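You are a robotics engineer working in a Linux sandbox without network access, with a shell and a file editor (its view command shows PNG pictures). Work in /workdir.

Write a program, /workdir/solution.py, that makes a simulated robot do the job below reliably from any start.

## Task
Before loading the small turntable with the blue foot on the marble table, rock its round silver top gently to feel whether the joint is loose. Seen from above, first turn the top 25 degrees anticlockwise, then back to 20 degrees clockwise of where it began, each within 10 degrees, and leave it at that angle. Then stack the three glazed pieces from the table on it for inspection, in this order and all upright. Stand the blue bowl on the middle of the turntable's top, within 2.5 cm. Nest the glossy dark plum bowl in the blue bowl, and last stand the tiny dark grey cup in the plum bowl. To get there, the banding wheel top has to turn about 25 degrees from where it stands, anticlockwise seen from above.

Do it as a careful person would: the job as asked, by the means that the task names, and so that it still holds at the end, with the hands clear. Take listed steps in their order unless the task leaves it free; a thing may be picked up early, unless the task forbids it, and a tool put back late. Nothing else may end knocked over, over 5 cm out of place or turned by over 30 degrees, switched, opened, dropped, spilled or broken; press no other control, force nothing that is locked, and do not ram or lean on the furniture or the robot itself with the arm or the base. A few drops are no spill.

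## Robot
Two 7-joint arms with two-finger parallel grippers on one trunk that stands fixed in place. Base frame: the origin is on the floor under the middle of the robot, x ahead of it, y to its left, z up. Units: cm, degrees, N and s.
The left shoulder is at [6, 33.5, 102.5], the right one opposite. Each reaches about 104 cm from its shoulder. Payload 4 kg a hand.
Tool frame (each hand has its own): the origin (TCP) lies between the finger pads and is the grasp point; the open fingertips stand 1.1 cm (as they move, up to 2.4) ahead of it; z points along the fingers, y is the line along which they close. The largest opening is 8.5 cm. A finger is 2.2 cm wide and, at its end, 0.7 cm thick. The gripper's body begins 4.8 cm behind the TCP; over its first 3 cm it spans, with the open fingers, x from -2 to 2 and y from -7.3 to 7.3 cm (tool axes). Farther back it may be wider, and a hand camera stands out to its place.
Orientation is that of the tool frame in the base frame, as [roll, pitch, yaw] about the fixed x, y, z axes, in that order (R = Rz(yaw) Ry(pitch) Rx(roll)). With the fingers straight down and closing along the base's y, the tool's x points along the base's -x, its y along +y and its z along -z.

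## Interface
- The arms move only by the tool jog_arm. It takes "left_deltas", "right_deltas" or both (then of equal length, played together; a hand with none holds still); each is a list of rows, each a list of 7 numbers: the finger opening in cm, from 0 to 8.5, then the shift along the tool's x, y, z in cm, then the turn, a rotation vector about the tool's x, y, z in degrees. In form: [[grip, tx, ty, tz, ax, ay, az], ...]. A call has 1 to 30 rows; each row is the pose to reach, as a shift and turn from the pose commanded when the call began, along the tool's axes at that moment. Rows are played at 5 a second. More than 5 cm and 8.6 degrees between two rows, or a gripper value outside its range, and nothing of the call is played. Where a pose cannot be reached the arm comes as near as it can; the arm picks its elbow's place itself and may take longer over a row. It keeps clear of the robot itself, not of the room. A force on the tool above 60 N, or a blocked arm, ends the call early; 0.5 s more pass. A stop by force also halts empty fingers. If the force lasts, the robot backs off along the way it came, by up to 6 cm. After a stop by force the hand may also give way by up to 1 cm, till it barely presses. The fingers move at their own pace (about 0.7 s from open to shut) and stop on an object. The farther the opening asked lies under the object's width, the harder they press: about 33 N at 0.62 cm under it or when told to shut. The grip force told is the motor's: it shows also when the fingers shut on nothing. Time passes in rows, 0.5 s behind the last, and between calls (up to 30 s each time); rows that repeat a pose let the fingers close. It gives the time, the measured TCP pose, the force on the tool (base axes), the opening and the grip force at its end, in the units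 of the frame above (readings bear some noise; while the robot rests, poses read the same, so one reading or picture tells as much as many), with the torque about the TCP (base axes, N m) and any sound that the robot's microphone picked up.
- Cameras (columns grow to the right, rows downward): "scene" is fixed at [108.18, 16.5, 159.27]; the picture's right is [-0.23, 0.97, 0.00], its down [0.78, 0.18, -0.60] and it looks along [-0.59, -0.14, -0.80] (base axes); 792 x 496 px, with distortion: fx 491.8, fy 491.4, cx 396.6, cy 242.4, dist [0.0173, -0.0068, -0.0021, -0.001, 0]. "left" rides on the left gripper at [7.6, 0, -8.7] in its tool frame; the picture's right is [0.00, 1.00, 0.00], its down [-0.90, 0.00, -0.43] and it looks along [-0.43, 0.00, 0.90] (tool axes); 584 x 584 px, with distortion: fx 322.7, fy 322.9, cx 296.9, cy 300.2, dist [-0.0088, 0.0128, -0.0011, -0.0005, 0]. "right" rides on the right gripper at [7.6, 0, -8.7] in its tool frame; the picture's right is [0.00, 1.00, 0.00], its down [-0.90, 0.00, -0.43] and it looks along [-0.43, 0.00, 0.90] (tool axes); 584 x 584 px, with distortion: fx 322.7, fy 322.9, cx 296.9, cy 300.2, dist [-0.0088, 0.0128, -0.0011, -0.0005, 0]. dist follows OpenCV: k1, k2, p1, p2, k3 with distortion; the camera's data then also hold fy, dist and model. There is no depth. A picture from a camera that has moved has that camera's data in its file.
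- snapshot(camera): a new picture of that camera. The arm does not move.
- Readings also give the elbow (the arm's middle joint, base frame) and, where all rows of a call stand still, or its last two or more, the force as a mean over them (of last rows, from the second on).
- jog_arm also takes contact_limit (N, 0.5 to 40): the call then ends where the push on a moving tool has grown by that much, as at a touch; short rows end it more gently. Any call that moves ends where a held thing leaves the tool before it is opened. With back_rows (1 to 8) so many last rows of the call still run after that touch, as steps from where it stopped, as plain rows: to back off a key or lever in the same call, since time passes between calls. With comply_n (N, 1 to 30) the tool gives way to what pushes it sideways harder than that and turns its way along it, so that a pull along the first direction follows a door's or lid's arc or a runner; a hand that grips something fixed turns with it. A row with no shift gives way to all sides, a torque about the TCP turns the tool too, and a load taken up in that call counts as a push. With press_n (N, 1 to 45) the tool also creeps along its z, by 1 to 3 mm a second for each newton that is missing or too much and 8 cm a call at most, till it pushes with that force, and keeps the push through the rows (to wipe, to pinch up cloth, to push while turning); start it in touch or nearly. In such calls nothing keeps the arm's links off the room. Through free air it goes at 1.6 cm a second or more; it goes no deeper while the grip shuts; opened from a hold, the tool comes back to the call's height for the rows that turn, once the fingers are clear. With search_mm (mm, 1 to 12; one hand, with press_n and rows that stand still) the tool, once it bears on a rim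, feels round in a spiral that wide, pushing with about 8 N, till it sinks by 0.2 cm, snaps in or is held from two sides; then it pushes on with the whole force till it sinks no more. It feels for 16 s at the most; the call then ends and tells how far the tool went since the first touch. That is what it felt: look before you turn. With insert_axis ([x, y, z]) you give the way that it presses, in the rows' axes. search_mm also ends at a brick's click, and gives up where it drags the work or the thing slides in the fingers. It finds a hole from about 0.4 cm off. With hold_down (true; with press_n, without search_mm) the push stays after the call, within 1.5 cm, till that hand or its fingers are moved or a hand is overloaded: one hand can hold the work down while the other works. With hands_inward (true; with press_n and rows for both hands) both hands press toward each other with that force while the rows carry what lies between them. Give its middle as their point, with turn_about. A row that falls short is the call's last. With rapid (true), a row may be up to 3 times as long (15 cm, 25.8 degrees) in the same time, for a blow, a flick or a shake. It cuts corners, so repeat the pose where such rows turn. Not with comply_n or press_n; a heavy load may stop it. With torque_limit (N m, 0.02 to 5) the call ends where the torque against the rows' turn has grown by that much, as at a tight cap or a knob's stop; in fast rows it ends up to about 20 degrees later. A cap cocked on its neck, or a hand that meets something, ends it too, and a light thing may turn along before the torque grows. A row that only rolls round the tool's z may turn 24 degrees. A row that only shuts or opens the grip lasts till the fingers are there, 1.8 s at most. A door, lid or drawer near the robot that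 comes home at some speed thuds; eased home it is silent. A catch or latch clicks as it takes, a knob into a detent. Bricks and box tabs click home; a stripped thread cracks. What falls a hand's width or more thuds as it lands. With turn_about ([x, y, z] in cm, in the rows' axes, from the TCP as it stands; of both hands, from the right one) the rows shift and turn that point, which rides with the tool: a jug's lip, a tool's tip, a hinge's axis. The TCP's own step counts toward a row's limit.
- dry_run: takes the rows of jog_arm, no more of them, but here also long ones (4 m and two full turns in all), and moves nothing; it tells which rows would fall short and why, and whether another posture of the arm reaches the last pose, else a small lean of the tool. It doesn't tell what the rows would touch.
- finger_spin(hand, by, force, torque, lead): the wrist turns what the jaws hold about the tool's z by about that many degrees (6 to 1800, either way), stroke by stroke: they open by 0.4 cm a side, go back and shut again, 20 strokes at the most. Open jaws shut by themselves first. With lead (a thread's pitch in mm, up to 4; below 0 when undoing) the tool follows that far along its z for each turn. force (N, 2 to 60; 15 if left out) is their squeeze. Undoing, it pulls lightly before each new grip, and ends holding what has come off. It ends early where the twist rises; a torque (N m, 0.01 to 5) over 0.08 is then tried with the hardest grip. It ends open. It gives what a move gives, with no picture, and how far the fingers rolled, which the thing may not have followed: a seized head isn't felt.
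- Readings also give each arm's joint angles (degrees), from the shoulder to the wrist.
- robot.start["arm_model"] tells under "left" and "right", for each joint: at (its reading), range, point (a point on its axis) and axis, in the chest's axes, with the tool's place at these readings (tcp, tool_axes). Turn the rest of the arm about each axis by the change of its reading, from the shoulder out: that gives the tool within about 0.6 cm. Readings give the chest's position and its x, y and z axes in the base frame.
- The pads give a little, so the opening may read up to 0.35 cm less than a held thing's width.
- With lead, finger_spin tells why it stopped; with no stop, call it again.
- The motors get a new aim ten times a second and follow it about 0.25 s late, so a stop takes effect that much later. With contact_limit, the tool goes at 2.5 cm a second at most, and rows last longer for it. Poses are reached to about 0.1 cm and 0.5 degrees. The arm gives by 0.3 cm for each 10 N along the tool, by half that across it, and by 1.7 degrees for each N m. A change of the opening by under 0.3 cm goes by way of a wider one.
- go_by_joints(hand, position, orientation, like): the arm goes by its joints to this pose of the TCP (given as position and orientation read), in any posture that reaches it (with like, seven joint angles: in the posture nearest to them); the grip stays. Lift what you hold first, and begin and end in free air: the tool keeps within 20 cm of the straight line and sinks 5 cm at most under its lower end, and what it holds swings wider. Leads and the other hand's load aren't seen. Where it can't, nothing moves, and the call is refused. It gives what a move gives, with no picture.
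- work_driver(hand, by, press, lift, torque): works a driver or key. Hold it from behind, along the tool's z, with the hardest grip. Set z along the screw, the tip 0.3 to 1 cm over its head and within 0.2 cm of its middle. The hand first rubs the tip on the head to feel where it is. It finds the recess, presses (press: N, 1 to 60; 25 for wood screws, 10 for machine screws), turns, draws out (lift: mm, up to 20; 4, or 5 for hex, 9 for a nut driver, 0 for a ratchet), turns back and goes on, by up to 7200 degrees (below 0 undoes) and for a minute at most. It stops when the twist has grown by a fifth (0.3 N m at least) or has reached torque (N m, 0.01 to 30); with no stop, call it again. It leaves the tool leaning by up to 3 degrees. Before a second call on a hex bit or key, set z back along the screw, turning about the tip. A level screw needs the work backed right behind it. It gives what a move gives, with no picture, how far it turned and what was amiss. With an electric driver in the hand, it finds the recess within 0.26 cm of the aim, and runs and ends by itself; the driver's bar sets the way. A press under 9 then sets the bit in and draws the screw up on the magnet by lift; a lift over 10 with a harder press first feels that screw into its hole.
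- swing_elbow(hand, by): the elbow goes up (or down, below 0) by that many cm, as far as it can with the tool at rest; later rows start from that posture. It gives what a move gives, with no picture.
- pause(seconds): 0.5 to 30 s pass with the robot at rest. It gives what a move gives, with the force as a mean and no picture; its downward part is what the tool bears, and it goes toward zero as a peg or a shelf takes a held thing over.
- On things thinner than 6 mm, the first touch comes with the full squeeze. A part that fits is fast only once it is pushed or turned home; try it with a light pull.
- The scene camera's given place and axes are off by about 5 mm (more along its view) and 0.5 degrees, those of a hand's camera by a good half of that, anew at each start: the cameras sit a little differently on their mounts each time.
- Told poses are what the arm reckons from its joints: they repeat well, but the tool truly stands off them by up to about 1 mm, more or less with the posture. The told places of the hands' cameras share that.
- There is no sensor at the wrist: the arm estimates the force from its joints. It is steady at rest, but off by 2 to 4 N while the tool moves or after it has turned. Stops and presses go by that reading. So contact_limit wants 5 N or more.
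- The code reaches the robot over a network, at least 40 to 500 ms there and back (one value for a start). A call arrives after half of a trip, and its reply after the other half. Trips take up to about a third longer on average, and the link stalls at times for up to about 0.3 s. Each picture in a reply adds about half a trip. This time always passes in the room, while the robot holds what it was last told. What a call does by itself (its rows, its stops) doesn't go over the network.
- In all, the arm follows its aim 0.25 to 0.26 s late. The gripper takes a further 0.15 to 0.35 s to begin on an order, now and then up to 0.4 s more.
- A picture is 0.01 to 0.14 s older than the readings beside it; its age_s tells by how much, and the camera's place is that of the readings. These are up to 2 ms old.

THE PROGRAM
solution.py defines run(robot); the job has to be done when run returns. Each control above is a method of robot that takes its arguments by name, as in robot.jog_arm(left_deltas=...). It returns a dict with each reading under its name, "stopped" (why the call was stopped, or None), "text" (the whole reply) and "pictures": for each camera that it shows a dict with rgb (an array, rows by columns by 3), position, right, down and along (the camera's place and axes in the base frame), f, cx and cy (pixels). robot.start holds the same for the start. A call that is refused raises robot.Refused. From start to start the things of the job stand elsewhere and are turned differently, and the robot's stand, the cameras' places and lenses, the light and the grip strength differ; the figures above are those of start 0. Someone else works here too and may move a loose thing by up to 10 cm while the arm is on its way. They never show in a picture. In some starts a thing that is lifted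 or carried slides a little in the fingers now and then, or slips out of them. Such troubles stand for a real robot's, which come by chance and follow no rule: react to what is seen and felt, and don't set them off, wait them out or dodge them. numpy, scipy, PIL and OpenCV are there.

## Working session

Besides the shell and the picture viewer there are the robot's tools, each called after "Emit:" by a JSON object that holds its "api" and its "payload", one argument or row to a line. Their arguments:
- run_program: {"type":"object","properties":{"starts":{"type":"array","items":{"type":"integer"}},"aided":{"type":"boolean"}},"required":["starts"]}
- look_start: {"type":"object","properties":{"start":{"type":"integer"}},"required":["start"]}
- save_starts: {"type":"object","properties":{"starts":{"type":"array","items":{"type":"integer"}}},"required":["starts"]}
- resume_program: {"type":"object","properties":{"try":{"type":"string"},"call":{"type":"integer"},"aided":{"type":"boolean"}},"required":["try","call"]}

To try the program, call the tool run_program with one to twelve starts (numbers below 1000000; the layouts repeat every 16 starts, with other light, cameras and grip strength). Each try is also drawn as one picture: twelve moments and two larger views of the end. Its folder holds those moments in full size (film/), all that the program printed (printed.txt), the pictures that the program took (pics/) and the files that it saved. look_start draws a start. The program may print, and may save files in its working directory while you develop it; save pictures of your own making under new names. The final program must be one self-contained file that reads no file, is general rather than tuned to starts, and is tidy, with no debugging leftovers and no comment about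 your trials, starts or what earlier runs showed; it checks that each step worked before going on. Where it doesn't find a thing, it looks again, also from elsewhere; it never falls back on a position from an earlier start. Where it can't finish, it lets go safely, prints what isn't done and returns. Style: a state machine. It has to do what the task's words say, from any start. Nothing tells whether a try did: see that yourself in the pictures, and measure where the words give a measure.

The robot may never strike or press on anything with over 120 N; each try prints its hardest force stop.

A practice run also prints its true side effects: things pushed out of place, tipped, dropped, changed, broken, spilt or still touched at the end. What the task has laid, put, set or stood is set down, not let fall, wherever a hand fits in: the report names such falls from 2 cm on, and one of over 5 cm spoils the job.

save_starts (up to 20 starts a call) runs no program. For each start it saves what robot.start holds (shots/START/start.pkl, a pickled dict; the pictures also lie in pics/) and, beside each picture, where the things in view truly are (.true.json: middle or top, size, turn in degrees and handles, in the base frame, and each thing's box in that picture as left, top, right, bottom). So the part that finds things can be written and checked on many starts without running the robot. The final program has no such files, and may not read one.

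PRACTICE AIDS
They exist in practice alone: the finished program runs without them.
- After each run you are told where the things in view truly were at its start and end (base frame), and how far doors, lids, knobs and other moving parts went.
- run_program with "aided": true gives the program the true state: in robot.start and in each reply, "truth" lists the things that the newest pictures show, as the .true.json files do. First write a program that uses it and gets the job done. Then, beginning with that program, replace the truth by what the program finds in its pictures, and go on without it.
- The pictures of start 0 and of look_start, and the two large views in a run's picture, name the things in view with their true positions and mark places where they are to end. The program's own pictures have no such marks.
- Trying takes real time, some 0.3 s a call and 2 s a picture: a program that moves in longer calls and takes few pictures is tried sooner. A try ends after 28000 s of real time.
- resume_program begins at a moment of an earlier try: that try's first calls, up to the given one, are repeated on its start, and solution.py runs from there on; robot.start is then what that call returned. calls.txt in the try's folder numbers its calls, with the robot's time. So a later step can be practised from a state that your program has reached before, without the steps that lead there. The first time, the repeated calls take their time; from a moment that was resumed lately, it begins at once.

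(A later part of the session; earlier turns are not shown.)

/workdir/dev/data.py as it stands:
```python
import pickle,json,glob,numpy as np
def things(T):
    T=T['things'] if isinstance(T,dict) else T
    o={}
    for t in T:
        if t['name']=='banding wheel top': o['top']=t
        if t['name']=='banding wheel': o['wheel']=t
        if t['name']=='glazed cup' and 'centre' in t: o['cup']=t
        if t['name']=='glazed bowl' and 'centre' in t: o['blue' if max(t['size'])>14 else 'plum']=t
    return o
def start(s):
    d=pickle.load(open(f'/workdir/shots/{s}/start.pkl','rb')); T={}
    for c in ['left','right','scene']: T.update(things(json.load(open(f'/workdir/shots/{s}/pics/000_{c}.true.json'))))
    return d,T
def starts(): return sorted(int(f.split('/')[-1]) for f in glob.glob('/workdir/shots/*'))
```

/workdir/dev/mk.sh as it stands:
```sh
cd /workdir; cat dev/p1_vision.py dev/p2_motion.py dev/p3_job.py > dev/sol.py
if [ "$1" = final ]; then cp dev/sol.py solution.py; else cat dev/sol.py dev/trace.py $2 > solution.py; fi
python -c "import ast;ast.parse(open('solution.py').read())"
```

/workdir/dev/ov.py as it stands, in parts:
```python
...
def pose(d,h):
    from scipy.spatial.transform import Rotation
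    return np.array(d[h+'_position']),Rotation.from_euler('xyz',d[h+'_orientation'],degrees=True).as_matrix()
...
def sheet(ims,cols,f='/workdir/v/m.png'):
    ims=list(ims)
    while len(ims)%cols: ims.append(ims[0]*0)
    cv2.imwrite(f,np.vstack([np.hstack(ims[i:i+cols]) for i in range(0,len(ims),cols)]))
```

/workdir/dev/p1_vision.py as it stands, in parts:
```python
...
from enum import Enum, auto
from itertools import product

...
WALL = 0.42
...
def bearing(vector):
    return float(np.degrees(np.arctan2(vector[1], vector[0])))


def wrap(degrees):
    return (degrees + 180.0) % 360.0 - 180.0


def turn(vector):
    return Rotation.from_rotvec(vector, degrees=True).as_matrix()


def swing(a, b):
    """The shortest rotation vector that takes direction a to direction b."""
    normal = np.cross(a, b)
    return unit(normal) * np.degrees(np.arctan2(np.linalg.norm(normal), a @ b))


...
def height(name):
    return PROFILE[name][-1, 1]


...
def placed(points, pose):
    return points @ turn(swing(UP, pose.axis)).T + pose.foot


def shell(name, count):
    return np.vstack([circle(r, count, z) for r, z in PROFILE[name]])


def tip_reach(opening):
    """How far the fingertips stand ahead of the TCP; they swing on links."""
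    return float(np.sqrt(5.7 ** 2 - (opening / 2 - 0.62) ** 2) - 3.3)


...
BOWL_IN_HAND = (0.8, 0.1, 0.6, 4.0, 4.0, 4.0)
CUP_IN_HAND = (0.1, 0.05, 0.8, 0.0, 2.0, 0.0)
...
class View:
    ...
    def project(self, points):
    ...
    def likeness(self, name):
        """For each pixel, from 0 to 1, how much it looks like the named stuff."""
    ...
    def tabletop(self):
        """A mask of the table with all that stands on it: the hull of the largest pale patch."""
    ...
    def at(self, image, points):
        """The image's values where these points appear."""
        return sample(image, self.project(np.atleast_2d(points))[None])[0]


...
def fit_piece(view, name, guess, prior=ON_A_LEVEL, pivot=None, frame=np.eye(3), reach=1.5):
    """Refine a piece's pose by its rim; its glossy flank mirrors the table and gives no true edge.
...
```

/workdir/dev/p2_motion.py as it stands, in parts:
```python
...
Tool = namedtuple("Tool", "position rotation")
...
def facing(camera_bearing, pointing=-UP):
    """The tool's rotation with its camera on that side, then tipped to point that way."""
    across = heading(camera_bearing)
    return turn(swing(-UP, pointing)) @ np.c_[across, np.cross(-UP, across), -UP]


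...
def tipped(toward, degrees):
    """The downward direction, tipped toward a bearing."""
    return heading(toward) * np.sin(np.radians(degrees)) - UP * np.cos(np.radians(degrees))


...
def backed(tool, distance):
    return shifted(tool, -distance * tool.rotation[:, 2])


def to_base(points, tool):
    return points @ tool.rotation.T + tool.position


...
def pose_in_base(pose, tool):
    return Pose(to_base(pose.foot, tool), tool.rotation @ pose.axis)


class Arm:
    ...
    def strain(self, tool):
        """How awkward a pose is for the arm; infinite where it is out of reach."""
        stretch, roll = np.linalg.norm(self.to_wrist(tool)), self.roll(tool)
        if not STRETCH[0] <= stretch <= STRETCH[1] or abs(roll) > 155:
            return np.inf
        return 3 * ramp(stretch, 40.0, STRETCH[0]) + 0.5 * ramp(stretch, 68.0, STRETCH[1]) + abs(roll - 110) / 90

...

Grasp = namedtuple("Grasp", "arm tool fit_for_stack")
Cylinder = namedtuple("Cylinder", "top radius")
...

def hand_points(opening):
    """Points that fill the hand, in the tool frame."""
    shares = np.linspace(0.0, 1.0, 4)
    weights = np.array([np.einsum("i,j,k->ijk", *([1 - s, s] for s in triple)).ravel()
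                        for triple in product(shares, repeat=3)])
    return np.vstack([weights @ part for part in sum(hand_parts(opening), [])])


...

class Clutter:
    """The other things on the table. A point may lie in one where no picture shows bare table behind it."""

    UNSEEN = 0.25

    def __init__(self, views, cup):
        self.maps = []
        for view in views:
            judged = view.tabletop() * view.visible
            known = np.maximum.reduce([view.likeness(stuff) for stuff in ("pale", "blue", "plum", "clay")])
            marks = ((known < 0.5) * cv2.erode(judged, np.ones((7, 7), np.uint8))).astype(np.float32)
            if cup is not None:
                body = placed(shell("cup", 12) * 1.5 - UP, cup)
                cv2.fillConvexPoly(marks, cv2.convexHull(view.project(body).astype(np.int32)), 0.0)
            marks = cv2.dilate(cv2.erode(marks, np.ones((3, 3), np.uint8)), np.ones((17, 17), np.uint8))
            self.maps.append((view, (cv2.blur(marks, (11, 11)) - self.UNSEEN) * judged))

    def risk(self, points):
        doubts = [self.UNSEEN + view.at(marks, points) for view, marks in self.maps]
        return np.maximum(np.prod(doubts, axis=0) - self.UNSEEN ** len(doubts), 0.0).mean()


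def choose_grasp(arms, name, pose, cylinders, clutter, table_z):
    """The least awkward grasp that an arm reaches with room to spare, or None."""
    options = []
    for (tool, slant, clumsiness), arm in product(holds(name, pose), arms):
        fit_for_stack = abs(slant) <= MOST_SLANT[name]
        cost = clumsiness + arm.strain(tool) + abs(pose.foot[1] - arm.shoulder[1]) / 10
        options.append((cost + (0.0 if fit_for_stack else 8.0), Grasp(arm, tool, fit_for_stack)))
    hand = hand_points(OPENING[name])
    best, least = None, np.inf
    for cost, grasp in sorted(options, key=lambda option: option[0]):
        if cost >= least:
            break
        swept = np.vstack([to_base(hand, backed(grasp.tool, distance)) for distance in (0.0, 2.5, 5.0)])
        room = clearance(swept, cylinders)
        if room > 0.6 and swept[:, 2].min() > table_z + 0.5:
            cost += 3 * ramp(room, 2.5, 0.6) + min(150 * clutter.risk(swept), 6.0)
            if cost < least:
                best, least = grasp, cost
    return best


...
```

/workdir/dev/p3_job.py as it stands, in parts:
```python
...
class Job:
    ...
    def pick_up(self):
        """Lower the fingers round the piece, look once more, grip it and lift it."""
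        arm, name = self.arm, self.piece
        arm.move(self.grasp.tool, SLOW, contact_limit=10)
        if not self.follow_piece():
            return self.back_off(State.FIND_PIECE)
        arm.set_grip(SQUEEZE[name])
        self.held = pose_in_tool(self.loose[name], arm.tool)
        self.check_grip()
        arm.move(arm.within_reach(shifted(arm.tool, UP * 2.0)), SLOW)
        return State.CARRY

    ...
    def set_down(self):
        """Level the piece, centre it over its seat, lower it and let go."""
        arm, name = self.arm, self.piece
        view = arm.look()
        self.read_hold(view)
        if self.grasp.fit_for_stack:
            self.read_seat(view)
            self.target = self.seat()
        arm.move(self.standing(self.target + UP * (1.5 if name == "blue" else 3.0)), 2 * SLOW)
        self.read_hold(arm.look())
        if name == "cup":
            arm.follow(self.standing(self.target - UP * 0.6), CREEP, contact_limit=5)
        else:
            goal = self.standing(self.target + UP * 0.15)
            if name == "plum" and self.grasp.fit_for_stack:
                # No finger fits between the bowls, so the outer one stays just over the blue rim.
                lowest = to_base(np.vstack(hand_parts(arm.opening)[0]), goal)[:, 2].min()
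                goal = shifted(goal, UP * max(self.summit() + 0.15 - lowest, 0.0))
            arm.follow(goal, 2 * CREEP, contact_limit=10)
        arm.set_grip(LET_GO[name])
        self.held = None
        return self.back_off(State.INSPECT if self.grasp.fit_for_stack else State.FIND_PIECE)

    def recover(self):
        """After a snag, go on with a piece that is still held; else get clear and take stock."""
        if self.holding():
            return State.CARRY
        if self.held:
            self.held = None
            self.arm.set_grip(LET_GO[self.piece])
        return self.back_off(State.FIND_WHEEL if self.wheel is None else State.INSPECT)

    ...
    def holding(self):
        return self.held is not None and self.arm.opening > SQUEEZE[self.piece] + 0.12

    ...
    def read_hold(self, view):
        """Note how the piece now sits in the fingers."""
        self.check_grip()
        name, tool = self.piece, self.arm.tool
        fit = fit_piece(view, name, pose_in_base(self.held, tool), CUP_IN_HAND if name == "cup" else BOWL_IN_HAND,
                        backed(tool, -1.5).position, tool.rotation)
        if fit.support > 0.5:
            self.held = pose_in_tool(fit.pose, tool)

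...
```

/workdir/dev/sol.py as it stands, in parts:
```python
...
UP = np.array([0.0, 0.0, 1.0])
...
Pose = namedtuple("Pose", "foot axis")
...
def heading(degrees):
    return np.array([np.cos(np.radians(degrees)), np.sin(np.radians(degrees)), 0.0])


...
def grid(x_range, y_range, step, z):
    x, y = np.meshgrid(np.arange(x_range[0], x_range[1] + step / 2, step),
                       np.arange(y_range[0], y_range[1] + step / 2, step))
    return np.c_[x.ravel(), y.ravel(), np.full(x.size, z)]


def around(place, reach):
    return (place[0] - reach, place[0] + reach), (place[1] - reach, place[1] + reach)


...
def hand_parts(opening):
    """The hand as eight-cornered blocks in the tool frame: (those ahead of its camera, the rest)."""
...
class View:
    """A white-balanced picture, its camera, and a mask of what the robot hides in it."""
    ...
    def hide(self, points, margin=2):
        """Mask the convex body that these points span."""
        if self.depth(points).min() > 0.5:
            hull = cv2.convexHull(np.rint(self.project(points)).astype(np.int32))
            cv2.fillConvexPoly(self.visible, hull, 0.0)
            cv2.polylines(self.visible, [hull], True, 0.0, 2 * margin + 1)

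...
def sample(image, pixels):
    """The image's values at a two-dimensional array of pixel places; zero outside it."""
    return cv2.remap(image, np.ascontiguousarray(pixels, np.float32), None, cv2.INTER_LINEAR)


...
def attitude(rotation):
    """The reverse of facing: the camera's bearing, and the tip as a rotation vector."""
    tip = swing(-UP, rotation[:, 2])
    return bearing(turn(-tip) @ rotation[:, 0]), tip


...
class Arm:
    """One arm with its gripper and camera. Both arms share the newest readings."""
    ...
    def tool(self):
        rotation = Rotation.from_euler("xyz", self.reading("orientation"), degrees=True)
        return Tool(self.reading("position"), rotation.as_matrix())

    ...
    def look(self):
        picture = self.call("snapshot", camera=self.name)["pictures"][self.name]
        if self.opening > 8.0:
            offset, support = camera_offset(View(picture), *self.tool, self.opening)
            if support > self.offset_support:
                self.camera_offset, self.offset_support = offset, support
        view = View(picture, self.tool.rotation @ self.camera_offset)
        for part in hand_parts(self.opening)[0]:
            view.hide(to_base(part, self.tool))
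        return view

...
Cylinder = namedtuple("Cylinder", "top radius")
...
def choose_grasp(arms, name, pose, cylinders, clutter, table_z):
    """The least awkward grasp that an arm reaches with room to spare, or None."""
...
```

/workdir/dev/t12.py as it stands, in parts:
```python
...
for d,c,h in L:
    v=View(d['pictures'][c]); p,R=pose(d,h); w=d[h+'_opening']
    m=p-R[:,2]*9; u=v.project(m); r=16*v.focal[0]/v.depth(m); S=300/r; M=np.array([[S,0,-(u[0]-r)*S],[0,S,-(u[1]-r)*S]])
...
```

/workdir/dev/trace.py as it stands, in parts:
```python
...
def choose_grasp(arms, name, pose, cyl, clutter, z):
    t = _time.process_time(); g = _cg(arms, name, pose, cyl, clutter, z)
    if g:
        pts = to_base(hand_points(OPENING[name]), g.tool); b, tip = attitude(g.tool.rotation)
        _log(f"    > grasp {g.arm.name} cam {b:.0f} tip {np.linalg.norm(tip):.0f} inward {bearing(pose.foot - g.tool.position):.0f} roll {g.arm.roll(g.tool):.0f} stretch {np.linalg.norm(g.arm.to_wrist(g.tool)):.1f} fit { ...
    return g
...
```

View /workdir/v/m.png

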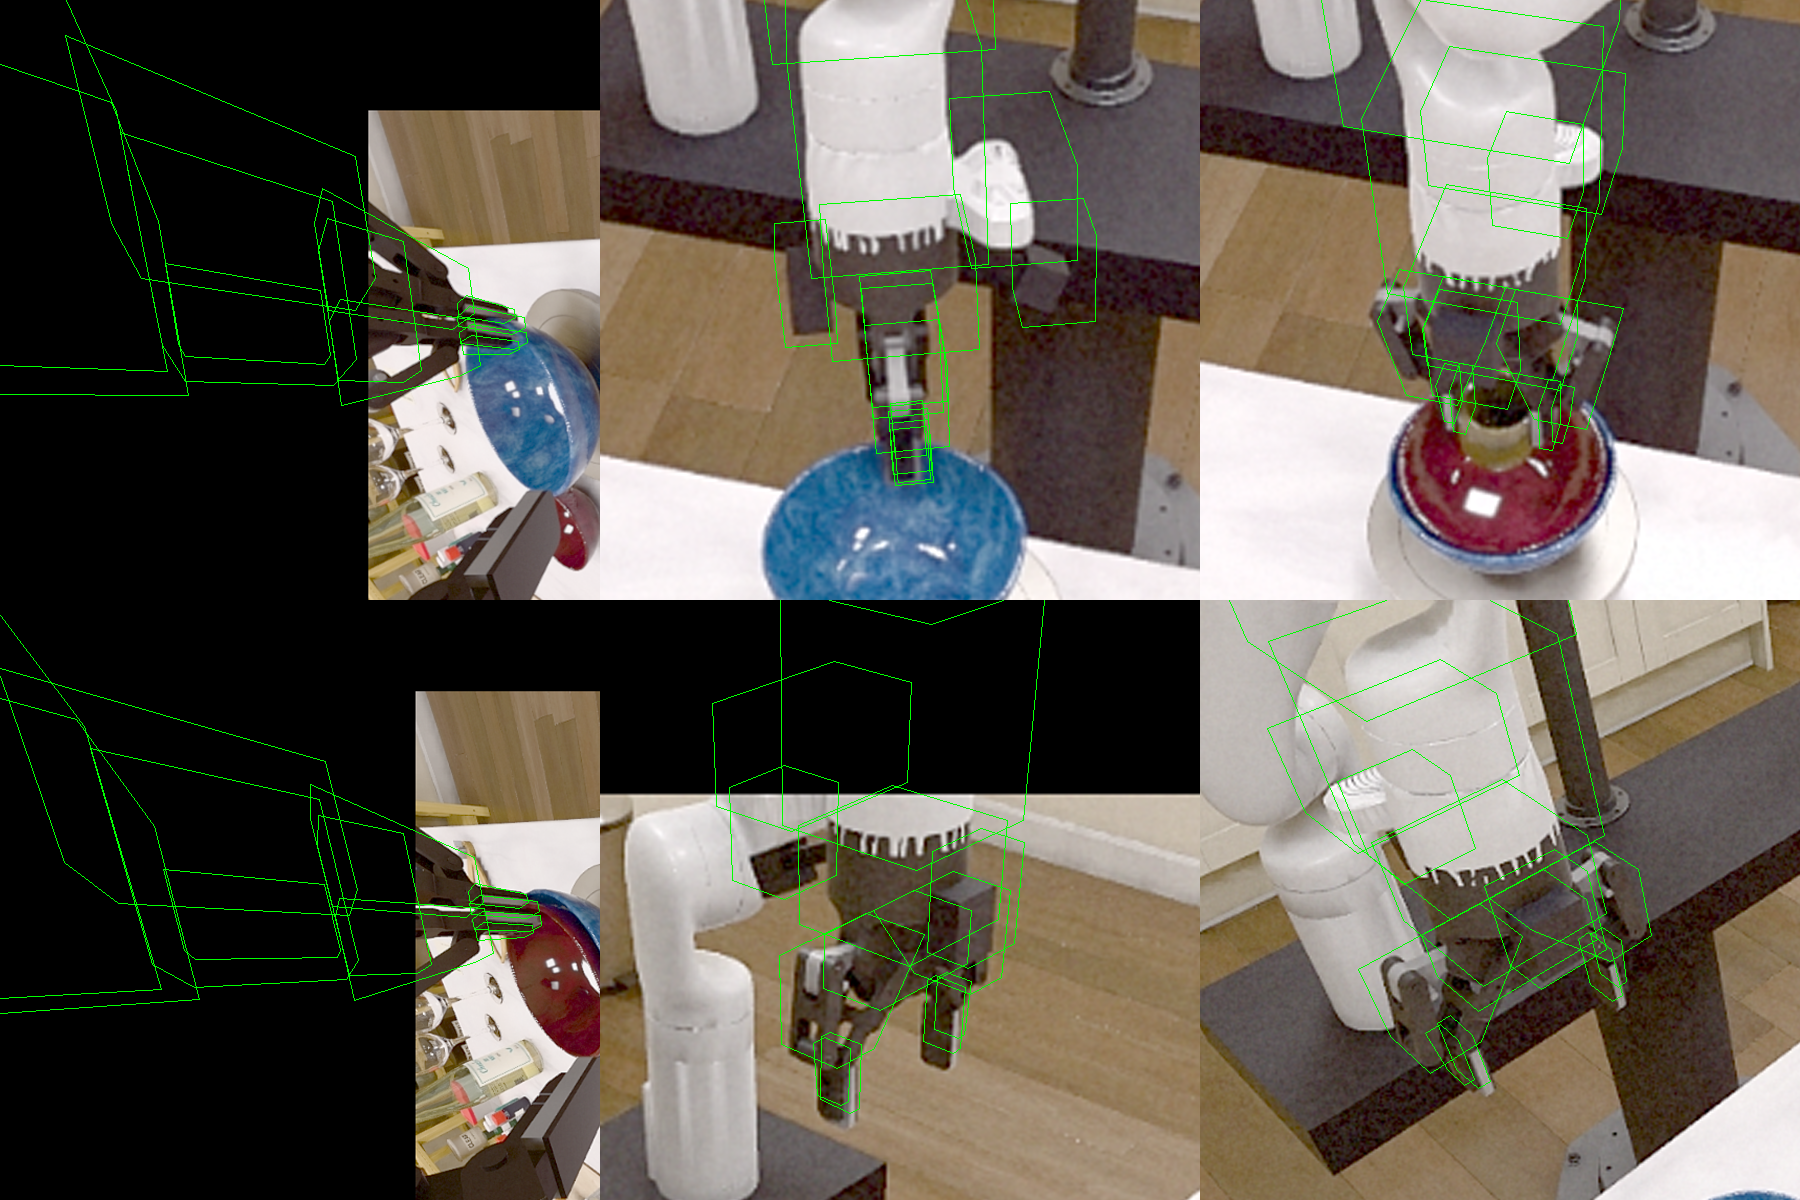

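```bash
cd /workdir && cat > dev/t13.py <<'EOF'
from ov import *
from data import *
from sol import *
import sol
class C:
    def risk(s,p): return 0
d,T=start(0); arms=[Arm(None,d,n) for n in('left','right')]
print([(s,start(s)[1]['top']['centre'][:2]) for s in range(16)])
for n,ds in (('cup',(11.3,12.4,13.5,15)),('plum',(15.4,17))):
  for W in [(50,1),(55,1),(60,1),(60,-4)]:
    W=np.array([*W,82.4]); cyl=[Cylinder(W,8.8),Cylinder(W+UP*6.3,7.35)]
    for dist in ds:
        o=''
        for b in range(-120,121,20):
            g=choose_grasp(arms,n,Pose(W+dist*heading(b)-UP*6.4,UP),cyl,C(),76.)
            o+='  -- ' if g is None else f" {g.arm.name[0] if g.fit_for_stack else g.arm.name[0].upper()}{np.linalg.norm(attitude(g.tool.rotation)[1]):2.0f} "
        print(n,W[:2],dist,o)
EOF
time python dev/t13.py
```

```text
[(0, [60.0, 1.0]), (1, [55.0, 1.0]), (2, [50.0, 1.0]), (3, [55.0, 6.0]), (4, [55.0, 6.0]), (5, [55.0, -4.0]), (6, [55.0, -4.0]), (7, [55.0, 1.0]), (8, [60.0, 6.0]), (9, [60.0, 1.0]), (10, [50.0, 1.0]), (11, [55.0, 1.0]), (12, [55.0, -4.0]), (13, [55.0, -4.0]), (14, [60.0, 1.0]), (15, [55.0, -4.0])]
cup [50.  1.] 11.3  r20  r20  r20  r20  r20  r20   --  l20  l20  l20  l20  l20  l20 
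cup [50.  1.] 12.4  l20  r20  r20  r20  r20  r20   --  l20  l20  l20  l20  l20  l20 
cup [50.  1.] 13.5  r20  r20  r20  r20  r20  r20  l10  l20  l20  l20  l20  l20  l20 
cup [50.  1.] 15  r20  r20  r20  r20  r20  r20  l 0  l20  l20  l20  l20  l20  l20 
cup [55.  1.] 11.3  r20  r20  r20  r20  r20   --   --   --  l20  l20  l20  l20  l20 
cup [55.  1.] 12.4  r20  r20  r20  r20  r20   --   --   --  l20  l20  l20  l20  l20 
cup [55.  1.] 13.5  r20  r20  r20  r20  r20  r20   --  l20  l20  l20  l20  l20  l20 
cup [55.  1.] 15  r20  r20  r20  r20  r20  r 0   --  l20  l20  l20  l20  l20  l20 
cup [60.  1.] 11.3  r20  r20  r20  r20   --   --   --   --   --  l20  l20  l20  l20 
cup [60.  1.] 12.4  r20  r20  r20  r20   --   --   --   --  l20  l20  l20  l20  l20 
cup [60.  1.] 13.5  r20  r20  r20  r20  r20   --   --   --  l20  l20  l20  l20  l20 
cup [60.  1.] 15  r20  r20  r20  r20  r20  R45   --  L45  l20  l20  l20  l20  l20 
cup [60. -4.] 11.3  r20  r20  r20  r20   --   --   --   --   --  l20  l20  l20  l20 
cup [60. -4.] 12.4  r20  r20  r20  r20  r20   --   --   --   --  l20  l20  l20  r20 
cup [60. -4.] 13.5  r20  r20  r20  r20  r20   --   --   --  l20  l20  l20  l20  r20 
cup [60. -4.] 15  r20  r20  r20  r20  r20  R45   --  L45  l20  l20  l20  l20  l20 
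plum [50.  1.] 15.4  r13  r13  r13  r13  r13  r13  l13  l13  l13  l13  l13  l13  l13 
plum [50.  1.] 17  r13  r13  r13  r13  r13  r13  l13  l13  l13  l13  l13  l13  l13 
plum [55.  1.] 15.4  r13  r13  r13  r13  r13  r13  l13  l13  l13  l13  l13  l13  l13 
plum [55.  1.] 17  r13  r13  r13  r13  r13  r13  l13  l13  l13  l13  l13  l13  l13 
plum [60.  1.] 15.4  r13  r13  r13  r13  r13  r13  l13  l13  l13  l13  l13  l13  l13 
plum [60.  1.] 17  r13  r13  r13  r13  r13  r13  l13  l13  l13  l13  l13  l13  l13 
plum [60. -4.] 15.4  r13  r13  r13  r13  r13  r13  r13  l13  l13  l13  l13  l13  l13 
plum [60. -4.] 17  r13  r13  r13  r13  r13  r13  r13  l13  l13  l13  l13  l13  l13 
real	0m18.569s
user	0m18.711s
sys	0m0.052s
```

```bash
cd /workdir && python - <<'EOF'
s=open('dev/p2_motion.py').read()
a=s.index('Grasp = namedtuple'); b=s.index('def hand_points')
s=s[:a]+'''Jaws = namedtuple("Jaws", "ready squeeze release")  # Openings.
Grasp = namedtuple("Grasp", "arm tool jaws fit_for_stack")
Cylinder = namedtuple("Cylinder", "top radius")

ACROSS_THE_CUP = Jaws(7.0, 3.8, 5.8)

# For a pinch at the rim: the wall's radius, its flare, how deep the fingertips go, and the openings.
PINCH = {
    "blue": (6.9, 16.0, 2.3, Jaws(4.0, 0.0, 4.0)),
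    "plum": (6.2, 13.0, 1.4, Jaws(4.0, 0.0, 4.0)),
    "cup": (2.05, 0.0, 2.0, Jaws(2.2, 0.0, 2.2)),
}

# With more slant than this the hand would meet the stack when it sets the piece on it.
MOST_SLANT = {"blue": 45, "plum": 0, "cup": 20}


def holds(name, pose):
    """Ways to hold a piece: the tool's pose, the openings, the slant about the closing line, and a cost."""
    frame = turn(swing(UP, pose.axis))
    slants = (0, 10, -10, 20, -20, 30, -30, 45, -45)
    wall, flare, depth, jaws = PINCH[name]
    for inward in bearing(pose.axis) + np.arange(0.0, 360.0, 15.0):
        rim = placed(UP * height(name) - wall * heading(inward), pose)
        cost = 5.0 if name == "cup" else abs(wrap(inward)) / 60
        for side, (slant, extra) in product((90, -90), [(0, 5), (0, 10), *((slant, 0) for slant in slants)]):
            rotation = frame @ facing(inward + side, tipped(inward, flare + extra)) @ turn([0, slant, 0])
            yield backed(Tool(rim, rotation), tip_reach(WALL) - depth), jaws, slant, cost + extra / 5
        for slant in slants if name == "cup" else ():
            rotation = frame @ facing(inward) @ turn([0, slant, 0])
            yield backed(Tool(pose.foot + 2.8 * pose.axis, rotation), 0.9), ACROSS_THE_CUP, slant, 0.0


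'''+s[b:]
a=s.index('    for (tool, slant, clumsiness)'); b=s.index('    best, least = None')
s=s[:a]+'''    for (tool, jaws, slant, cost), arm in product(holds(name, pose), arms):
        fit_for_stack = abs(slant) <= MOST_SLANT[name]
        cost += abs(slant) / 12 + arm.strain(tool) + abs(pose.foot[1] - arm.shoulder[1]) / 10
        options.append((cost + (0.0 if fit_for_stack else 8.0), Grasp(arm, tool, jaws, fit_for_stack)))
'''+s[b:]
s=s.replace('''        swept = np.vstack([to_base(hand, backed''','''        hand = hand_points(grasp.jaws.ready)
        swept = np.vstack([to_base(hand, backed''')
s=s.replace('def hand_points','@lru_cache\ndef hand_points')
a=s.index('class Clutter'); b=s.index('def choose_grasp')
s=s[:a]+'''class Clutter:
    """The other things on the table. A point may lie in one where every picture shows one behind it."""

    def __init__(self, views, cup):
        self.maps = []
        for view in views:
            table = cv2.erode(view.tabletop() * view.visible, np.ones((7, 7), np.uint8))
            known = np.maximum.reduce([view.likeness(stuff) for stuff in ("pale", "blue", "plum", "clay")])
            marks = table * (known < 0.5)
            if cup is not None:
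                body = placed(shell("cup", 12) * 1.5 - UP, cup)
                cv2.fillConvexPoly(marks, cv2.convexHull(view.project(body).astype(np.int32)), 0.0)
            marks = cv2.dilate(cv2.erode(marks, np.ones((3, 3), np.uint8)), np.ones((19, 19), np.uint8))
            self.maps.append((view, cv2.blur(marks, (11, 11))))

    def risk(self, points):
        """The share of the points that may lie in or next to a thing."""
        return np.prod([view.at(marks, points) for view, marks in self.maps], axis=0).mean()


'''+s[b:]
s=s.replace('150 * clutter.risk','500 * clutter.risk')
open('dev/p2_motion.py','w').write(s)
s=open('dev/p1_vision.py').read()
s=s.replace('from itertools import','from functools import lru_cache\nfrom itertools import').replace('BOWL_IN_HAND','PINCHED').replace('CUP_IN_HAND','HELD_ACROSS')
open('dev/p1_vision.py','w').write(s)
s=open('dev/p3_job.py').read()
s=s.replace('OPENING[name]','self.grasp.jaws.ready').replace('SQUEEZE[name]','self.grasp.jaws.squeeze').replace('SQUEEZE[self.piece]','self.grasp.jaws.squeeze').replace('LET_GO[name]','self.grasp.jaws.release').replace('LET_GO[self.piece]','self.grasp.jaws.release')
s=s.replace('''        fit = fit_piece(view, name, pose_in_base(self.held, tool), CUP_IN_HAND if name == "cup" else BOWL_IN_HAND,
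                        backed(tool, -1.5).position, tool.rotation)''','''        prior = HELD_ACROSS if self.grasp.jaws is ACROSS_THE_CUP else PINCHED
        fit = fit_piece(view, name, pose_in_base(self.held, tool), prior, backed(tool, -1.5).position, tool.rotation)''')
open('dev/p3_job.py','w').write(s)
EOF
sed -i 's/OPENING\[name\]/g.jaws.ready/; s/grasp {g.arm.name}/grasp {g.arm.name} {g.jaws.ready}/' dev/trace.py; bash dev/mk.sh dev
sed -i "s/\[1\]):2.0f} \"/[1]):2.0f}{'p' if g.jaws.ready<3 else ' '}\"/; s/,('plum',(15.4,17)))/,)/" dev/t13.py; python dev/t13.py
```

```text
[(0, [60.0, 1.0]), (1, [55.0, 1.0]), (2, [50.0, 1.0]), (3, [55.0, 6.0]), (4, [55.0, 6.0]), (5, [55.0, -4.0]), (6, [55.0, -4.0]), (7, [55.0, 1.0]), (8, [60.0, 6.0]), (9, [60.0, 1.0]), (10, [50.0, 1.0]), (11, [55.0, 1.0]), (12, [55.0, -4.0]), (13, [55.0, -4.0]), (14, [60.0, 1.0]), (15, [55.0, -4.0])]
cup [50.  1.] 11.3  r20  r20  r20  r20  r20  r20  l10p l20  l20  l20  l20  l20  l20 
cup [50.  1.] 12.4  l20  r20  r20  r20  r20  r20  l 0p l20  l20  l20  l20  l20  l20 
cup [50.  1.] 13.5  r20  r20  r20  r20  r20  r20  l10  l20  l20  l20  l20  l20  l20 
cup [50.  1.] 15  r20  r20  r20  r20  r20  r20  l 0  l20  l20  l20  l20  l20  l20 
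cup [55.  1.] 11.3  r20  r20  r20  r20  r20  r10p l10p l10p l20  l20  l20  l20  l20 
cup [55.  1.] 12.4  r20  r20  r20  r20  r20  r 0p l10p l 0p l20  l20  l20  l20  l20 
cup [55.  1.] 13.5  r20  r20  r20  r20  r20  r20  l10p l20  l20  l20  l20  l20  l20 
cup [55.  1.] 15  r20  r20  r20  r20  r20  r 0  l10p l20  l20  l20  l20  l20  l20 
cup [60.  1.] 11.3  r20  r20  r20  r20  r10p r20p  --  l20p l10p l20  l20  l20  l20 
cup [60.  1.] 12.4  r20  r20  r20  r20  r10p r10p l20p l10p l20  l20  l20  l20  l20 
cup [60.  1.] 13.5  r20  r20  r20  r20  r20  r20p l20p l20p l20  l20  l20  l20  l20 
cup [60.  1.] 15  r20  r20  r20  r20  r20  r10p l20p l10p l20  l20  l20  l20  l20 
cup [60. -4.] 11.3  r20  r20  r20  r20  r10p r20p  --  l20p l10p l20  l20  l20  l20 
cup [60. -4.] 12.4  r20  r20  r20  r20  r20  r10p r20p l20p l10p l20  l20  l20  r20 
cup [60. -4.] 13.5  r20  r20  r20  r20  r20  r10p r20p l20p l20  l20  l20  l20  r20 
cup [60. -4.] 15  r20  r20  r20  r20  r20  r10p r20p l10p l20  l20  l20  l20  l20 
```

Emit:
{"api": "run_program", "payload": {
  "starts": [0,2,11],
  "aided": true
}}

```text
start 0: the program ran to its end; ended at 266 s after 124 calls; force stops 0; side effects: none; picture: runs/007_start0/film.png
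truly, at the start (base frame, cm): banding wheel top middle [60.0, 1.0, 81.7], turned to 90.0 degrees (shut 0.0, open 360.0); glazed bowl middle [56.8, -25.0, 79.1], turned -97.0 degrees; banding wheel plate top [60.0, 1.0, 82.4], turned 180.0 degrees; glazed bowl middle [81.7, -9.6, 78.8], turned -121.0 degrees; glazed bowl top [56.8, -25.0, 76.6], turned -97.0 degrees; glazed cup middle [51.1, 31.0, 78.3], turned 139.0 degrees; plum bowl top [81.7, -9.6, 76.6], turned -121.0 degrees; calliper wing nut middle [50.5, -42.0, 77.4], turned to 0.0 degrees (shut 0.0, open 180.0); banding wheel middle [60.0, 1.0, 78.1], turned 90.0 degrees; calliper leg middle [57.9, -39.7, 76.6], turned to 0.0 degrees (shut 0.0, open 60.0); wooden callipers middle [59.3, -43.8, 76.9], turned 180.0 degrees
truly, at the end (base frame, cm): banding wheel top middle [60.0, 1.0, 81.7], turned to 271.2 degrees (shut 0.0, open 360.0); glazed bowl middle [60.0, 0.9, 85.6], turned 162.0 degrees; banding wheel plate top [60.0, 1.0, 82.4], turned 1.0 degrees; glazed bowl middle [81.7, -9.6, 78.8], turned -121.0 degrees; glazed bowl top [60.0, 0.9, 83.0], turned 162.0 degrees; glazed cup middle [51.1, 31.0, 78.3], turned 139.0 degrees; plum bowl top [81.7, -9.6, 76.6], turned -121.0 degrees; calliper wing nut middle [50.5, -42.0, 77.4], turned to 0.0 degrees (shut 0.0, open 180.0); calliper leg middle [57.9, -39.7, 76.6], turned to 0.0 degrees (shut 0.0, open 60.0); wooden callipers middle [59.3, -43.8, 76.9], turned 180.0 degrees; rubber stamp middle [56.0, -60.0, 79.5], turned -90.0 degrees
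truly, parts that move: banding wheel top turns from 0 (shut) to 360 (open) degrees: 90 at the start, 66.9 to 272.3 on the way, 271.2 at the end; calliper wing nut turns from 0 (shut) to 180 (open) degrees: 0 at the start, 0 to 0 on the way, 0 at the end; calliper leg turns from 0 (shut) to 60 (open) degrees: 0 at the start, 0 to 0 on the way, 0 at the end
Not done: leave the top at -20 degrees.
Not done: nest the plum bowl in the blue bowl.
Not done: stand the cup in the plum bowl.

start 2: the program ran to its end; ended at 299 s after 142 calls; force stops 0; side effects: none; picture: runs/007_start2/film.png
truly, at the start (base frame, cm): banding wheel top middle [50.0, 1.0, 81.7], turned to 90.0 degrees (shut 0.0, open 360.0); glazed bowl middle [62.0, -30.2, 79.1], turned -91.0 degrees; banding wheel plate top [50.0, 1.0, 82.4], turned 180.0 degrees; glazed bowl middle [77.2, -11.1, 78.8], turned 137.0 degrees; glazed bowl top [62.0, -30.2, 76.6], turned -91.0 degrees; glazed cup middle [53.9, 40.4, 78.3], turned -14.0 degrees; plum bowl top [77.2, -11.1, 76.6], turned 137.0 degrees; stirring stick middle [72.9, 22.0, 85.3], turned -177.0 degrees; glaze brush middle [72.1, 23.0, 85.4], turned -174.0 degrees; glaze jar lid middle [73.0, 37.0, 84.4], turned -90.0 degrees; calliper leg middle [47.9, -39.7, 76.6], turned to 0.0 degrees (shut 0.0, open 60.0); calliper wing nut middle [40.5, -42.0, 77.4], turned to 0.0 degrees (shut 0.0, open 180.0); banding wheel middle [50.0, 1.0, 78.1], turned 90.0 degrees; brush beaker middle [75.0, 23.0, 80.8], turned -180.0 degrees; glaze jar middle [73.0, 37.0, 80.4], turned -90.0 degrees; wooden callipers middle [49.3, -43.8, 76.9], turned -180.0 degrees
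truly, at the end (base frame, cm): banding wheel top middle [50.0, 1.0, 81.7], turned to 238.5 degrees (shut 0.0, open 360.0); glazed bowl middle [49.9, 0.7, 85.6], turned 92.0 degrees; banding wheel plate top [50.0, 1.0, 82.4], turned -31.0 degrees; glazed bowl middle [77.2, -11.1, 78.8], turned 137.0 degrees; glazed bowl top [49.9, 0.7, 83.0], turned 92.0 degrees; glazed cup middle [53.9, 40.4, 78.3], turned -14.0 degrees; plum bowl top [77.2, -11.1, 76.6], turned 137.0 degrees; calliper wing nut middle [40.5, -42.0, 77.4], turned to 0.0 degrees (shut 0.0, open 180.0); calliper leg middle [47.9, -39.7, 76.6], turned to 0.0 degrees (shut 0.0, open 60.0); wooden callipers middle [49.3, -43.8, 76.9], turned -180.0 degrees; wine glass middle [67.0, -51.0, 85.7], turned -180.0 degrees; rubber stamp middle [46.0, -60.0, 79.5], turned -90.0 degrees; lid middle [80.0, -41.0, 104.7], turned -100.0 degrees; glaze jar lid middle [73.0, 37.0, 84.4], turned -90.0 degrees; stirring stick middle [72.9, 22.0, 85.3], turned -177.0 degrees; glaze brush middle [72.1, 23.0, 85.4], turned -174.0 degrees
truly, parts that move: banding wheel top turns from 0 (shut) to 360 (open) degrees: 90 at the start, 69.7 to 240 on the way, 238.5 at the end; calliper leg turns from 0 (shut) to 60 (open) degrees: 0 at the start, 0 to 0 on the way, 0 at the end; calliper wing nut turns from 0 (shut) to 180 (open) degrees: 0 at the start, 0 to 0 on the way, 0 at the end
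Not done: leave the top at -20 degrees.
Not done: nest the plum bowl in the blue bowl.
Not done: stand the cup in the plum bowl.

start 11: the program ran to its end; ended at 275 s after 125 calls; force stops 0; side effects: none; picture: runs/007_start11/film.png
truly, at the start (base frame, cm): banding wheel top middle [55.0, 1.0, 81.7], turned to 90.0 degrees (shut 0.0, open 360.0); glazed bowl middle [51.7, -27.9, 79.1], turned -172.0 degrees; banding wheel plate top [55.0, 1.0, 82.4], turned 180.0 degrees; glazed bowl middle [79.5, -16.0, 78.8], turned 156.0 degrees; glazed bowl top [51.7, -27.9, 76.6], turned -172.0 degrees; glazed cup middle [67.0, 4.2, 78.3], turned -83.0 degrees; plum bowl top [79.5, -16.0, 76.6], turned 156.0 degrees; calliper wing nut middle [45.5, -42.0, 77.4], turned to 0.0 degrees (shut 0.0, open 180.0); calliper leg middle [52.9, -39.7, 76.6], turned to 0.0 degrees (shut 0.0, open 60.0); wooden callipers middle [54.3, -43.8, 76.9], turned 180.0 degrees; banding wheel middle [55.0, 1.0, 78.1], turned 90.0 degrees; wine glass middle [72.0, -51.0, 85.7], turned 180.0 degrees; lid middle [85.0, -41.0, 104.7], turned -100.0 degrees; rubber stamp middle [51.0, -60.0, 79.5], turned -90.0 degrees; stirring stick middle [77.9, 22.0, 85.3], turned -177.0 degrees; glaze brush middle [77.1, 23.0, 85.4], turned -174.0 degrees
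truly, at the end (base frame, cm): banding wheel top middle [55.0, 1.0, 81.7], turned to 282.9 degrees (shut 0.0, open 360.0); glazed bowl middle [54.9, 1.0, 85.6], turned 135.0 degrees; banding wheel plate top [55.0, 1.0, 82.4], turned 13.0 degrees; glazed bowl middle [79.5, -16.0, 78.8], turned 156.0 degrees; glazed bowl top [54.9, 1.0, 83.0], turned 135.0 degrees; glazed cup middle [67.0, 4.2, 78.3], turned -83.0 degrees; plum bowl top [79.5, -16.0, 76.6], turned 156.0 degrees; calliper wing nut middle [45.5, -42.0, 77.4], turned to 0.0 degrees (shut 0.0, open 180.0); calliper leg middle [52.9, -39.7, 76.6], turned to 0.0 degrees (shut 0.0, open 60.0); wooden callipers middle [54.3, -43.8, 76.9], turned 180.0 degrees; rubber stamp middle [51.0, -60.0, 79.5], turned -90.0 degrees; wine glass middle [72.0, -51.0, 85.7], turned 180.0 degrees
truly, parts that move: banding wheel top turns from 0 (shut) to 360 (open) degrees: 90 at the start, 70.1 to 282.9 on the way, 282.9 at the end; calliper wing nut turns from 0 (shut) to 180 (open) degrees: 0 at the start, 0 to 0 on the way, 0 at the end; calliper leg turns from 0 (shut) to 60 (open) degrees: 0 at the start, 0 to 0 on the way, 0 at the end
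Not done: leave the top at -20 degrees.
Not done: nest the plum bowl in the blue bowl.
Not done: stand the cup in the plum bowl.
```

```bash
cd /workdir && head -75 runs/007_start0/log.txt | cut -c1-210; grep -h read_wheel runs/007_start*/log.txt | cut -c18- | paste - - -
```

```text
FIND_WHEEL blue
  1 jog_ l t=2.4 P=[39.94,36.02,109.99] o=8.51 F=[-0.6,-1.0,0.0] J6,7=[83.4,138.8] top=90.0 blue=([56.8,-25.0,79.1],-97.0,0) plum=([81.7,-9.6,78.8],-121.0,0) cup=([51.1,31.0,78.3],139.0,0) wheel=([60.0,1.0,78.1
  2 jog_ r t=4.7 P=[39.99,-35.99,109.99] o=8.51 F=[1.2,1.4,-3.9] J6,7=[84.5,129.2] 
  3 snap s t=4.7 
  4 jog_ r t=9.3 P=[52.93,-0.54,109.79] o=8.51 F=[1.0,0.1,-0.8] J6,7=[85.1,111.9] 
  5 snap r t=9.3 
INSPECT blue
  6 jog_ r t=11.5 P=[53.85,1.07,98.45] o=8.51 F=[-0.2,-0.2,-0.1] J6,7=[71.3,103.1] 
  7 snap r t=11.5 
    > read_stack 
    > read_wheel [59.85  0.91 82.4 ] angle 0.0 true 0.0
TURN_WHEEL blue
  8 jog_ r t=13.9 P=[59.78,0.9,92.58] o=8.51 F=[0.7,0.3,-0.8] J6,7=[87.3,106.1] 
  9 jog_ r t=15.8 P=[59.9,0.94,84.94] o=8.51 F=[0.0,0.7,-2.1] J6,7=[77.6,103.5] 
  10 jog_ r t=20.1 P=[59.85,0.92,83.51] o=8.51 F=[-0.2,0.8,1.0] J6,7=[76.5,102.6] top=89.9 stopped in row 18 (right hand): the force on the tool changed by as much as was asked; the
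  11 jog_ r t=24.0 P=[59.9,0.9,83.5] o=8.57 F=[-2.0,-0.2,8.2] J6,7=[77.5,126.3] top=115.0 
  12 snap r t=24.0 
    > read_wheel [59.87  1.05 82.4 ] angle 25.0 true 25.0
  13 jog_ r t=29.8 P=[59.89,0.97,83.51] o=8.57 F=[-0.2,0.4,7.5] J6,7=[74.9,85.0] top=70.1 
  14 jog_ r t=32.3 P=[59.94,0.85,83.89] o=8.51 F=[1.3,0.2,-1.2] J6,7=[75.2,85.2] top=69.3 
  15 jog_ r t=34.3 P=[59.86,0.92,91.92] o=8.51 F=[0.7,0.1,-1.3] J6,7=[84.7,88.2] 
INSPECT blue
  16 jog_ r t=37.2 P=[53.9,1.26,98.42] o=8.51 F=[-0.7,0.0,0.8] J6,7=[70.6,103.9] 
  17 snap r t=37.2 
    > read_stack 
    > read_wheel [59.83  0.92 82.4 ] angle -21.0 true -20.7
FIND_PIECE blue
  18 snap s t=37.2 
  19 jog_ r t=41.2 P=[51.59,-22.41,110.05] o=8.51 F=[1.0,0.0,-0.2] J6,7=[75.2,112.3] 
  20 snap r t=41.2 
APPROACH blue
    > grasp right 4.0 cam 71 tip 16 inward -19 roll 50 stretch 39.6 fit True room 10.4 risk 0.0000 0.1s blue@[ 56.56 -25.08  79.15] lean 0.0 err [-0.24 -0.08  0.05] true 0
  21 jog_ r t=45.5 P=[45.77,-21.34,97.75] o=4.0 F=[2.5,0.0,-6.2] J6,7=[51.1,25.8] 
  22 jog_ r t=48.0 P=[48.71,-22.38,87.11] o=4.0 F=[3.4,0.4,-5.1] J6,7=[36.6,11.3] 
  23 snap r t=48.0 
    > follow_piece True blue@[ 56.62 -24.85  79.15] lean 0.0 err [-0.18  0.15  0.05] true 0
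PICK_UP blue
  24 jog_ r t=51.8 P=[50.15,-22.61,82.42] o=4.0 F=[-1.0,-0.7,1.0] J6,7=[30.1,5.2] 
  25 snap r t=51.8 
    > follow_piece True blue@[ 56.66 -24.9   79.15] lean 0.0 err [-0.14  0.1   0.05] true 0
  26 jog_ r t=53.9 P=[50.13,-22.62,82.4] o=0.65 F=[-0.6,-0.6,-0.4] J6,7=[30.4,5.4] blue=([56.6,-25.4,79.2],-100.0,1) 
  27 jog_ r t=55.8 P=[50.09,-22.59,84.36] o=0.65 F=[-1.0,-0.2,-2.9] J6,7=[33.2,8.6] blue=([56.6,-25.3,81.2],-100.0,1) 
CARRY blue
  28 snap r t=55.8 
    > read_hold [-0.32  4.87  8.01] blue@[ 56.46 -25.18  81.15] lean 0.8 err [-0.14  0.12 -0.05] true 1
  29 jog_ r t=58.0 P=[50.1,-22.58,91.28] o=0.65 F=[-2.3,-0.4,-3.4] J6,7=[43.3,20.0] blue=([56.6,-25.3,88.1],-100.0,1) 
  30 jog_ r t=62.2 P=[54.39,-3.29,91.35] o=0.65 F=[-1.9,0.6,0.2] J6,7=[51.0,66.8] blue=([60.0,0.9,88.2],-40.0,1) 
SET_DOWN blue
  31 snap r t=62.2 
    > read_hold [-0.27  4.9   8.04] blue@[59.82  0.95 88.09] lean 0.2 err [-0.18  0.05 -0.11] true 1
    > read_seat None [59.85  1.03 82.4 ]
  32 jog_ r t=63.6 P=[54.37,-3.22,90.29] o=0.65 F=[-1.6,0.0,0.8] J6,7=[49.7,66.0] blue=([60.0,1.0,87.1],-40.0,1) 
  33 snap r t=63.6 
    > read_hold [-0.31  4.87  8.02] blue@[59.81  0.96 87.04] lean 0.1 err [-0.19 -0.04 -0.06] true 1
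  34 jog_ r t=66.0 P=[54.44,-3.15,88.93] o=0.65 F=[-0.4,-0.6,-2.4] J6,7=[48.5,65.3] blue=([60.1,1.1,85.7],-40.0,1) 
  35 jog_ r t=67.7 P=[54.45,-3.11,88.98] o=4.0 F=[-1.5,-1.0,-0.3] J6,7=[48.6,65.3] top=66.9 blue=([60.1,1.0,85.6],-43.0,0) 
  36 jog_ r t=70.2 P=[53.83,-3.6,91.91] o=4.0 F=[-0.4,-0.6,-1.0] J6,7=[51.6,67.2] 
  37 jog_ r t=71.5 P=[52.73,-4.42,97.1] o=4.0 F=[-0.5,-0.8,-0.6] J6,7=[57.2,70.7] 
INSPECT blue
  38 jog_ r t=74.3 P=[53.84,1.22,98.39] o=8.51 F=[-1.9,-1.3,2.7] J6,7=[71.9,102.4] 
  39 snap r t=74.3 
    > read_stack blue@[59.84  0.95 85.55] lean 0.0 err [-0.26 -0.05 -0.05] true 0
    > read_wheel [59.84  0.9  82.4 ] angle -46.0 true -23.1
TURN_WHEEL plum
  40 jog_ r t=76.9 P=[59.73,0.99,94.34] o=2.52 F=[-1.6,-0.6,2.1] J6,7=[90.0,106.4] 
  41 jog_ r t=79.0 P=[59.91,0.91,86.87] o=2.52 F=[-0.8,-0.6,2.5] J6,7=[81.1,103.1] 
  42 jog_ r t=83.3 P=[59.94,0.95,85.41] o=2.52 F=[-0.6,0.1,0.1] J6,7=[79.3,102.7] top=67.2 blue=([60.1,1.0,85.6],-42.0,0) stopped in row 19 (right hand): the force on the tool changed by as much as was asked; t
  43 jog_ r t=87.2 P=[59.91,0.96,85.41] o=2.52 F=[-2.2,-0.7,7.4] J6,7=[80.2,127.2] top=92.2 blue=([60.0,1.0,85.6],-17.0,0) 
  44 jog_ r t=89.8 P=[59.85,0.98,85.74] o=2.52 F=[-1.0,0.7,0.3] J6,7=[80.4,127.3] top=91.9 blue=([60.0,1.0,85.6],-18.0,0) 
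  45 jog_ r t=91.9 P=[59.9,0.99,93.8] o=2.52 F=[-1.1,-0.1,0.7] J6,7=[89.8,131.2] 
INSPECT plum
  46 jog_ r t=93.8 P=[53.77,1.06,98.47] o=8.51 F=[-0.7,-0.7,0.7] J6,7=[71.9,103.0] 
  47 snap r t=93.8 
    > read_stack blue@[59.78  0.97 85.55] lean 0.0 err [-0.22 -0.03 -0.05] true 0
    > read_wheel [59.81  0.92 82.4 ] angle -45.0 true 1.9
[59.85  0.91 82.4 ] angle 0.0 true 0.0	[59.87  1.05 82.4 ] angle 25.0 true 25.0	[59.83  0.92 82.4 ] angle -21.0 true -20.7
[59.84  0.9  82.4 ] angle -46.0 true -23.1	[59.81  0.92 82.4 ] angle -45.0 true 1.9	[59.82  0.91 82.4 ] angle -46.0 true 27.1
[59.81  0.88 82.4 ] angle -46.0 true 49.6	[59.83  0.87 82.4 ] angle -45.0 true 74.1	[59.82  0.91 82.4 ] angle -46.0 true 97.0
[59.83  0.9  82.4 ] angle None true 121.4	[59.78  0.99 82.4 ] angle None true 121.4	[59.87  0.86 82.4 ] angle -40.0 true 121.4
[59.81  0.9  82.4 ] angle None true 140.7	[59.78  0.99 82.4 ] angle None true 140.7	[59.87  0.86 82.4 ] angle -37.0 true 140.7
[59.86  0.87 82.4 ] angle -48.0 true 156.5	[59.85  0.89 82.4 ] angle None true 181.2	[59.82  0.98 82.4 ] angle None true 181.2
[59.89  0.87 82.4 ] angle -38.0 true 181.2	[54.94  0.95 82.4 ] angle 0.0 true 0.0	[55.25  1.23 82.4 ] angle 18.0 true 24.5
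[54.93  0.98 82.4 ] angle 25.0 true 24.4	[54.92  0.96 82.4 ] angle -20.0 true -19.2	[54.9   0.97 82.4 ] angle None true -18.7
[54.99  1.06 82.4 ] angle None true -18.7	[55.01  0.89 82.4 ] angle -29.0 true -18.7	[54.98  0.93 82.4 ] angle -43.0 true -10.1
[54.99  0.94 82.4 ] angle -46.0 true 13.5	[55.01  0.93 82.4 ] angle -45.0 true 40.2	[55.    0.95 82.4 ] angle -45.0 true 66.6
[54.99  0.94 82.4 ] angle -47.0 true 88.6	[55.    0.93 82.4 ] angle -47.0 true 112.7	[55.02  0.94 82.4 ] angle -46.0 true 140.3
[55.01  0.91 82.4 ] angle -48.0 true 166.4	[55.02  0.95 82.4 ] angle -47.0 true 192.9	[50.01  1.09 82.4 ] angle 0.0 true 0.0
[49.93  0.99 82.4 ] angle 25.0 true 24.4	[50.02  1.1  82.4 ] angle -21.0 true -20.2	[49.89  0.94 82.4 ] angle -47.0 true -20.2
[49.88  0.91 82.4 ] angle -45.0 true 6.0	[49.87  0.95 82.4 ] angle -46.0 true 29.9	[49.88  0.91 82.4 ] angle None true 53.6
[49.95  0.98 82.4 ] angle None true 53.6	[49.94  0.9  82.4 ] angle -34.0 true 53.6	[49.95  0.94 82.4 ] angle None true 66.6
[49.97  1.   82.4 ] angle None true 66.6	[49.96  0.87 82.4 ] angle -39.0 true 66.6	[49.97  0.94 82.4 ] angle None true 85.2
[49.94  1.   82.4 ] angle None true 85.2	[49.93  0.92 82.4 ] angle -38.0 true 85.2	[49.92  0.96 82.4 ] angle None true 103.0
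[49.94  1.03 82.4 ] angle None true 103.0	[49.93  0.92 82.4 ] angle -36.0 true 103.0	[49.94  0.96 82.4 ] angle None true 115.7
[49.93  1.   82.4 ] angle None true 115.7	[49.92  0.95 82.4 ] angle -40.0 true 115.7	[49.94  0.94 82.4 ] angle None true 135.4
[50.    1.03 82.4 ] angle None true 135.4	[49.95  0.92 82.4 ] angle -35.0 true 135.4	[49.94  0.94 82.4 ] angle None true 148.5
[49.98  1.03 82.4 ] angle None true 148.5	[49.92  0.95 82.4 ] angle -33.0 true 148.5	
```

```bash
cd /workdir && cat > dev/t14.py <<'EOF'
from ov import *
from data import *
from sol import *
def load(f):
    d=pickle.load(open(f,'rb')); h=list(d['pictures'])[0]
    if h=='scene': return d,View(d['pictures'][h])
    p,R=pose(d,h); v=View(d['pictures'][h],R@d['job']['offset'])
    for part in hand_parts(min(8.5,max(0,d[h+'_opening'])))[0]: v.hide(part@R.T+p)
    d['tool']=Tool(p,R); d['rgb']=d['pictures'][h]['rgb']
    return d,v
if __name__=='__main__':
  ims=[]
  for r in sys.argv[1:]:
    fs=sorted(glob.glob(f'runs/{r}/snap*inspect*.pkl'))
    for f in fs[1:4]:
        d,v=load(f); W=np.array([*d['T']['top']['centre'][:2],82.4])
        px=v.project(grid(*around(W,9),0.04,82.4)).reshape(451,451,2)
        im=(np.clip(sample(v.rgb,px),0,1)**.6*255).astype(np.uint8)[...,::-1].copy(); cv2.putText(im,str(d['T']['top']['now']),(5,20),0,.6,(0,200,0),2)
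        if f==fs[2]: ims.append(cv2.resize(d['rgb'][...,::-1],(451,451)))
        ims.append(im)
  sheet(ims,4)
EOF
python dev/t14.py 007_start0 007_start2 007_start11
```

```text
(no output)
```

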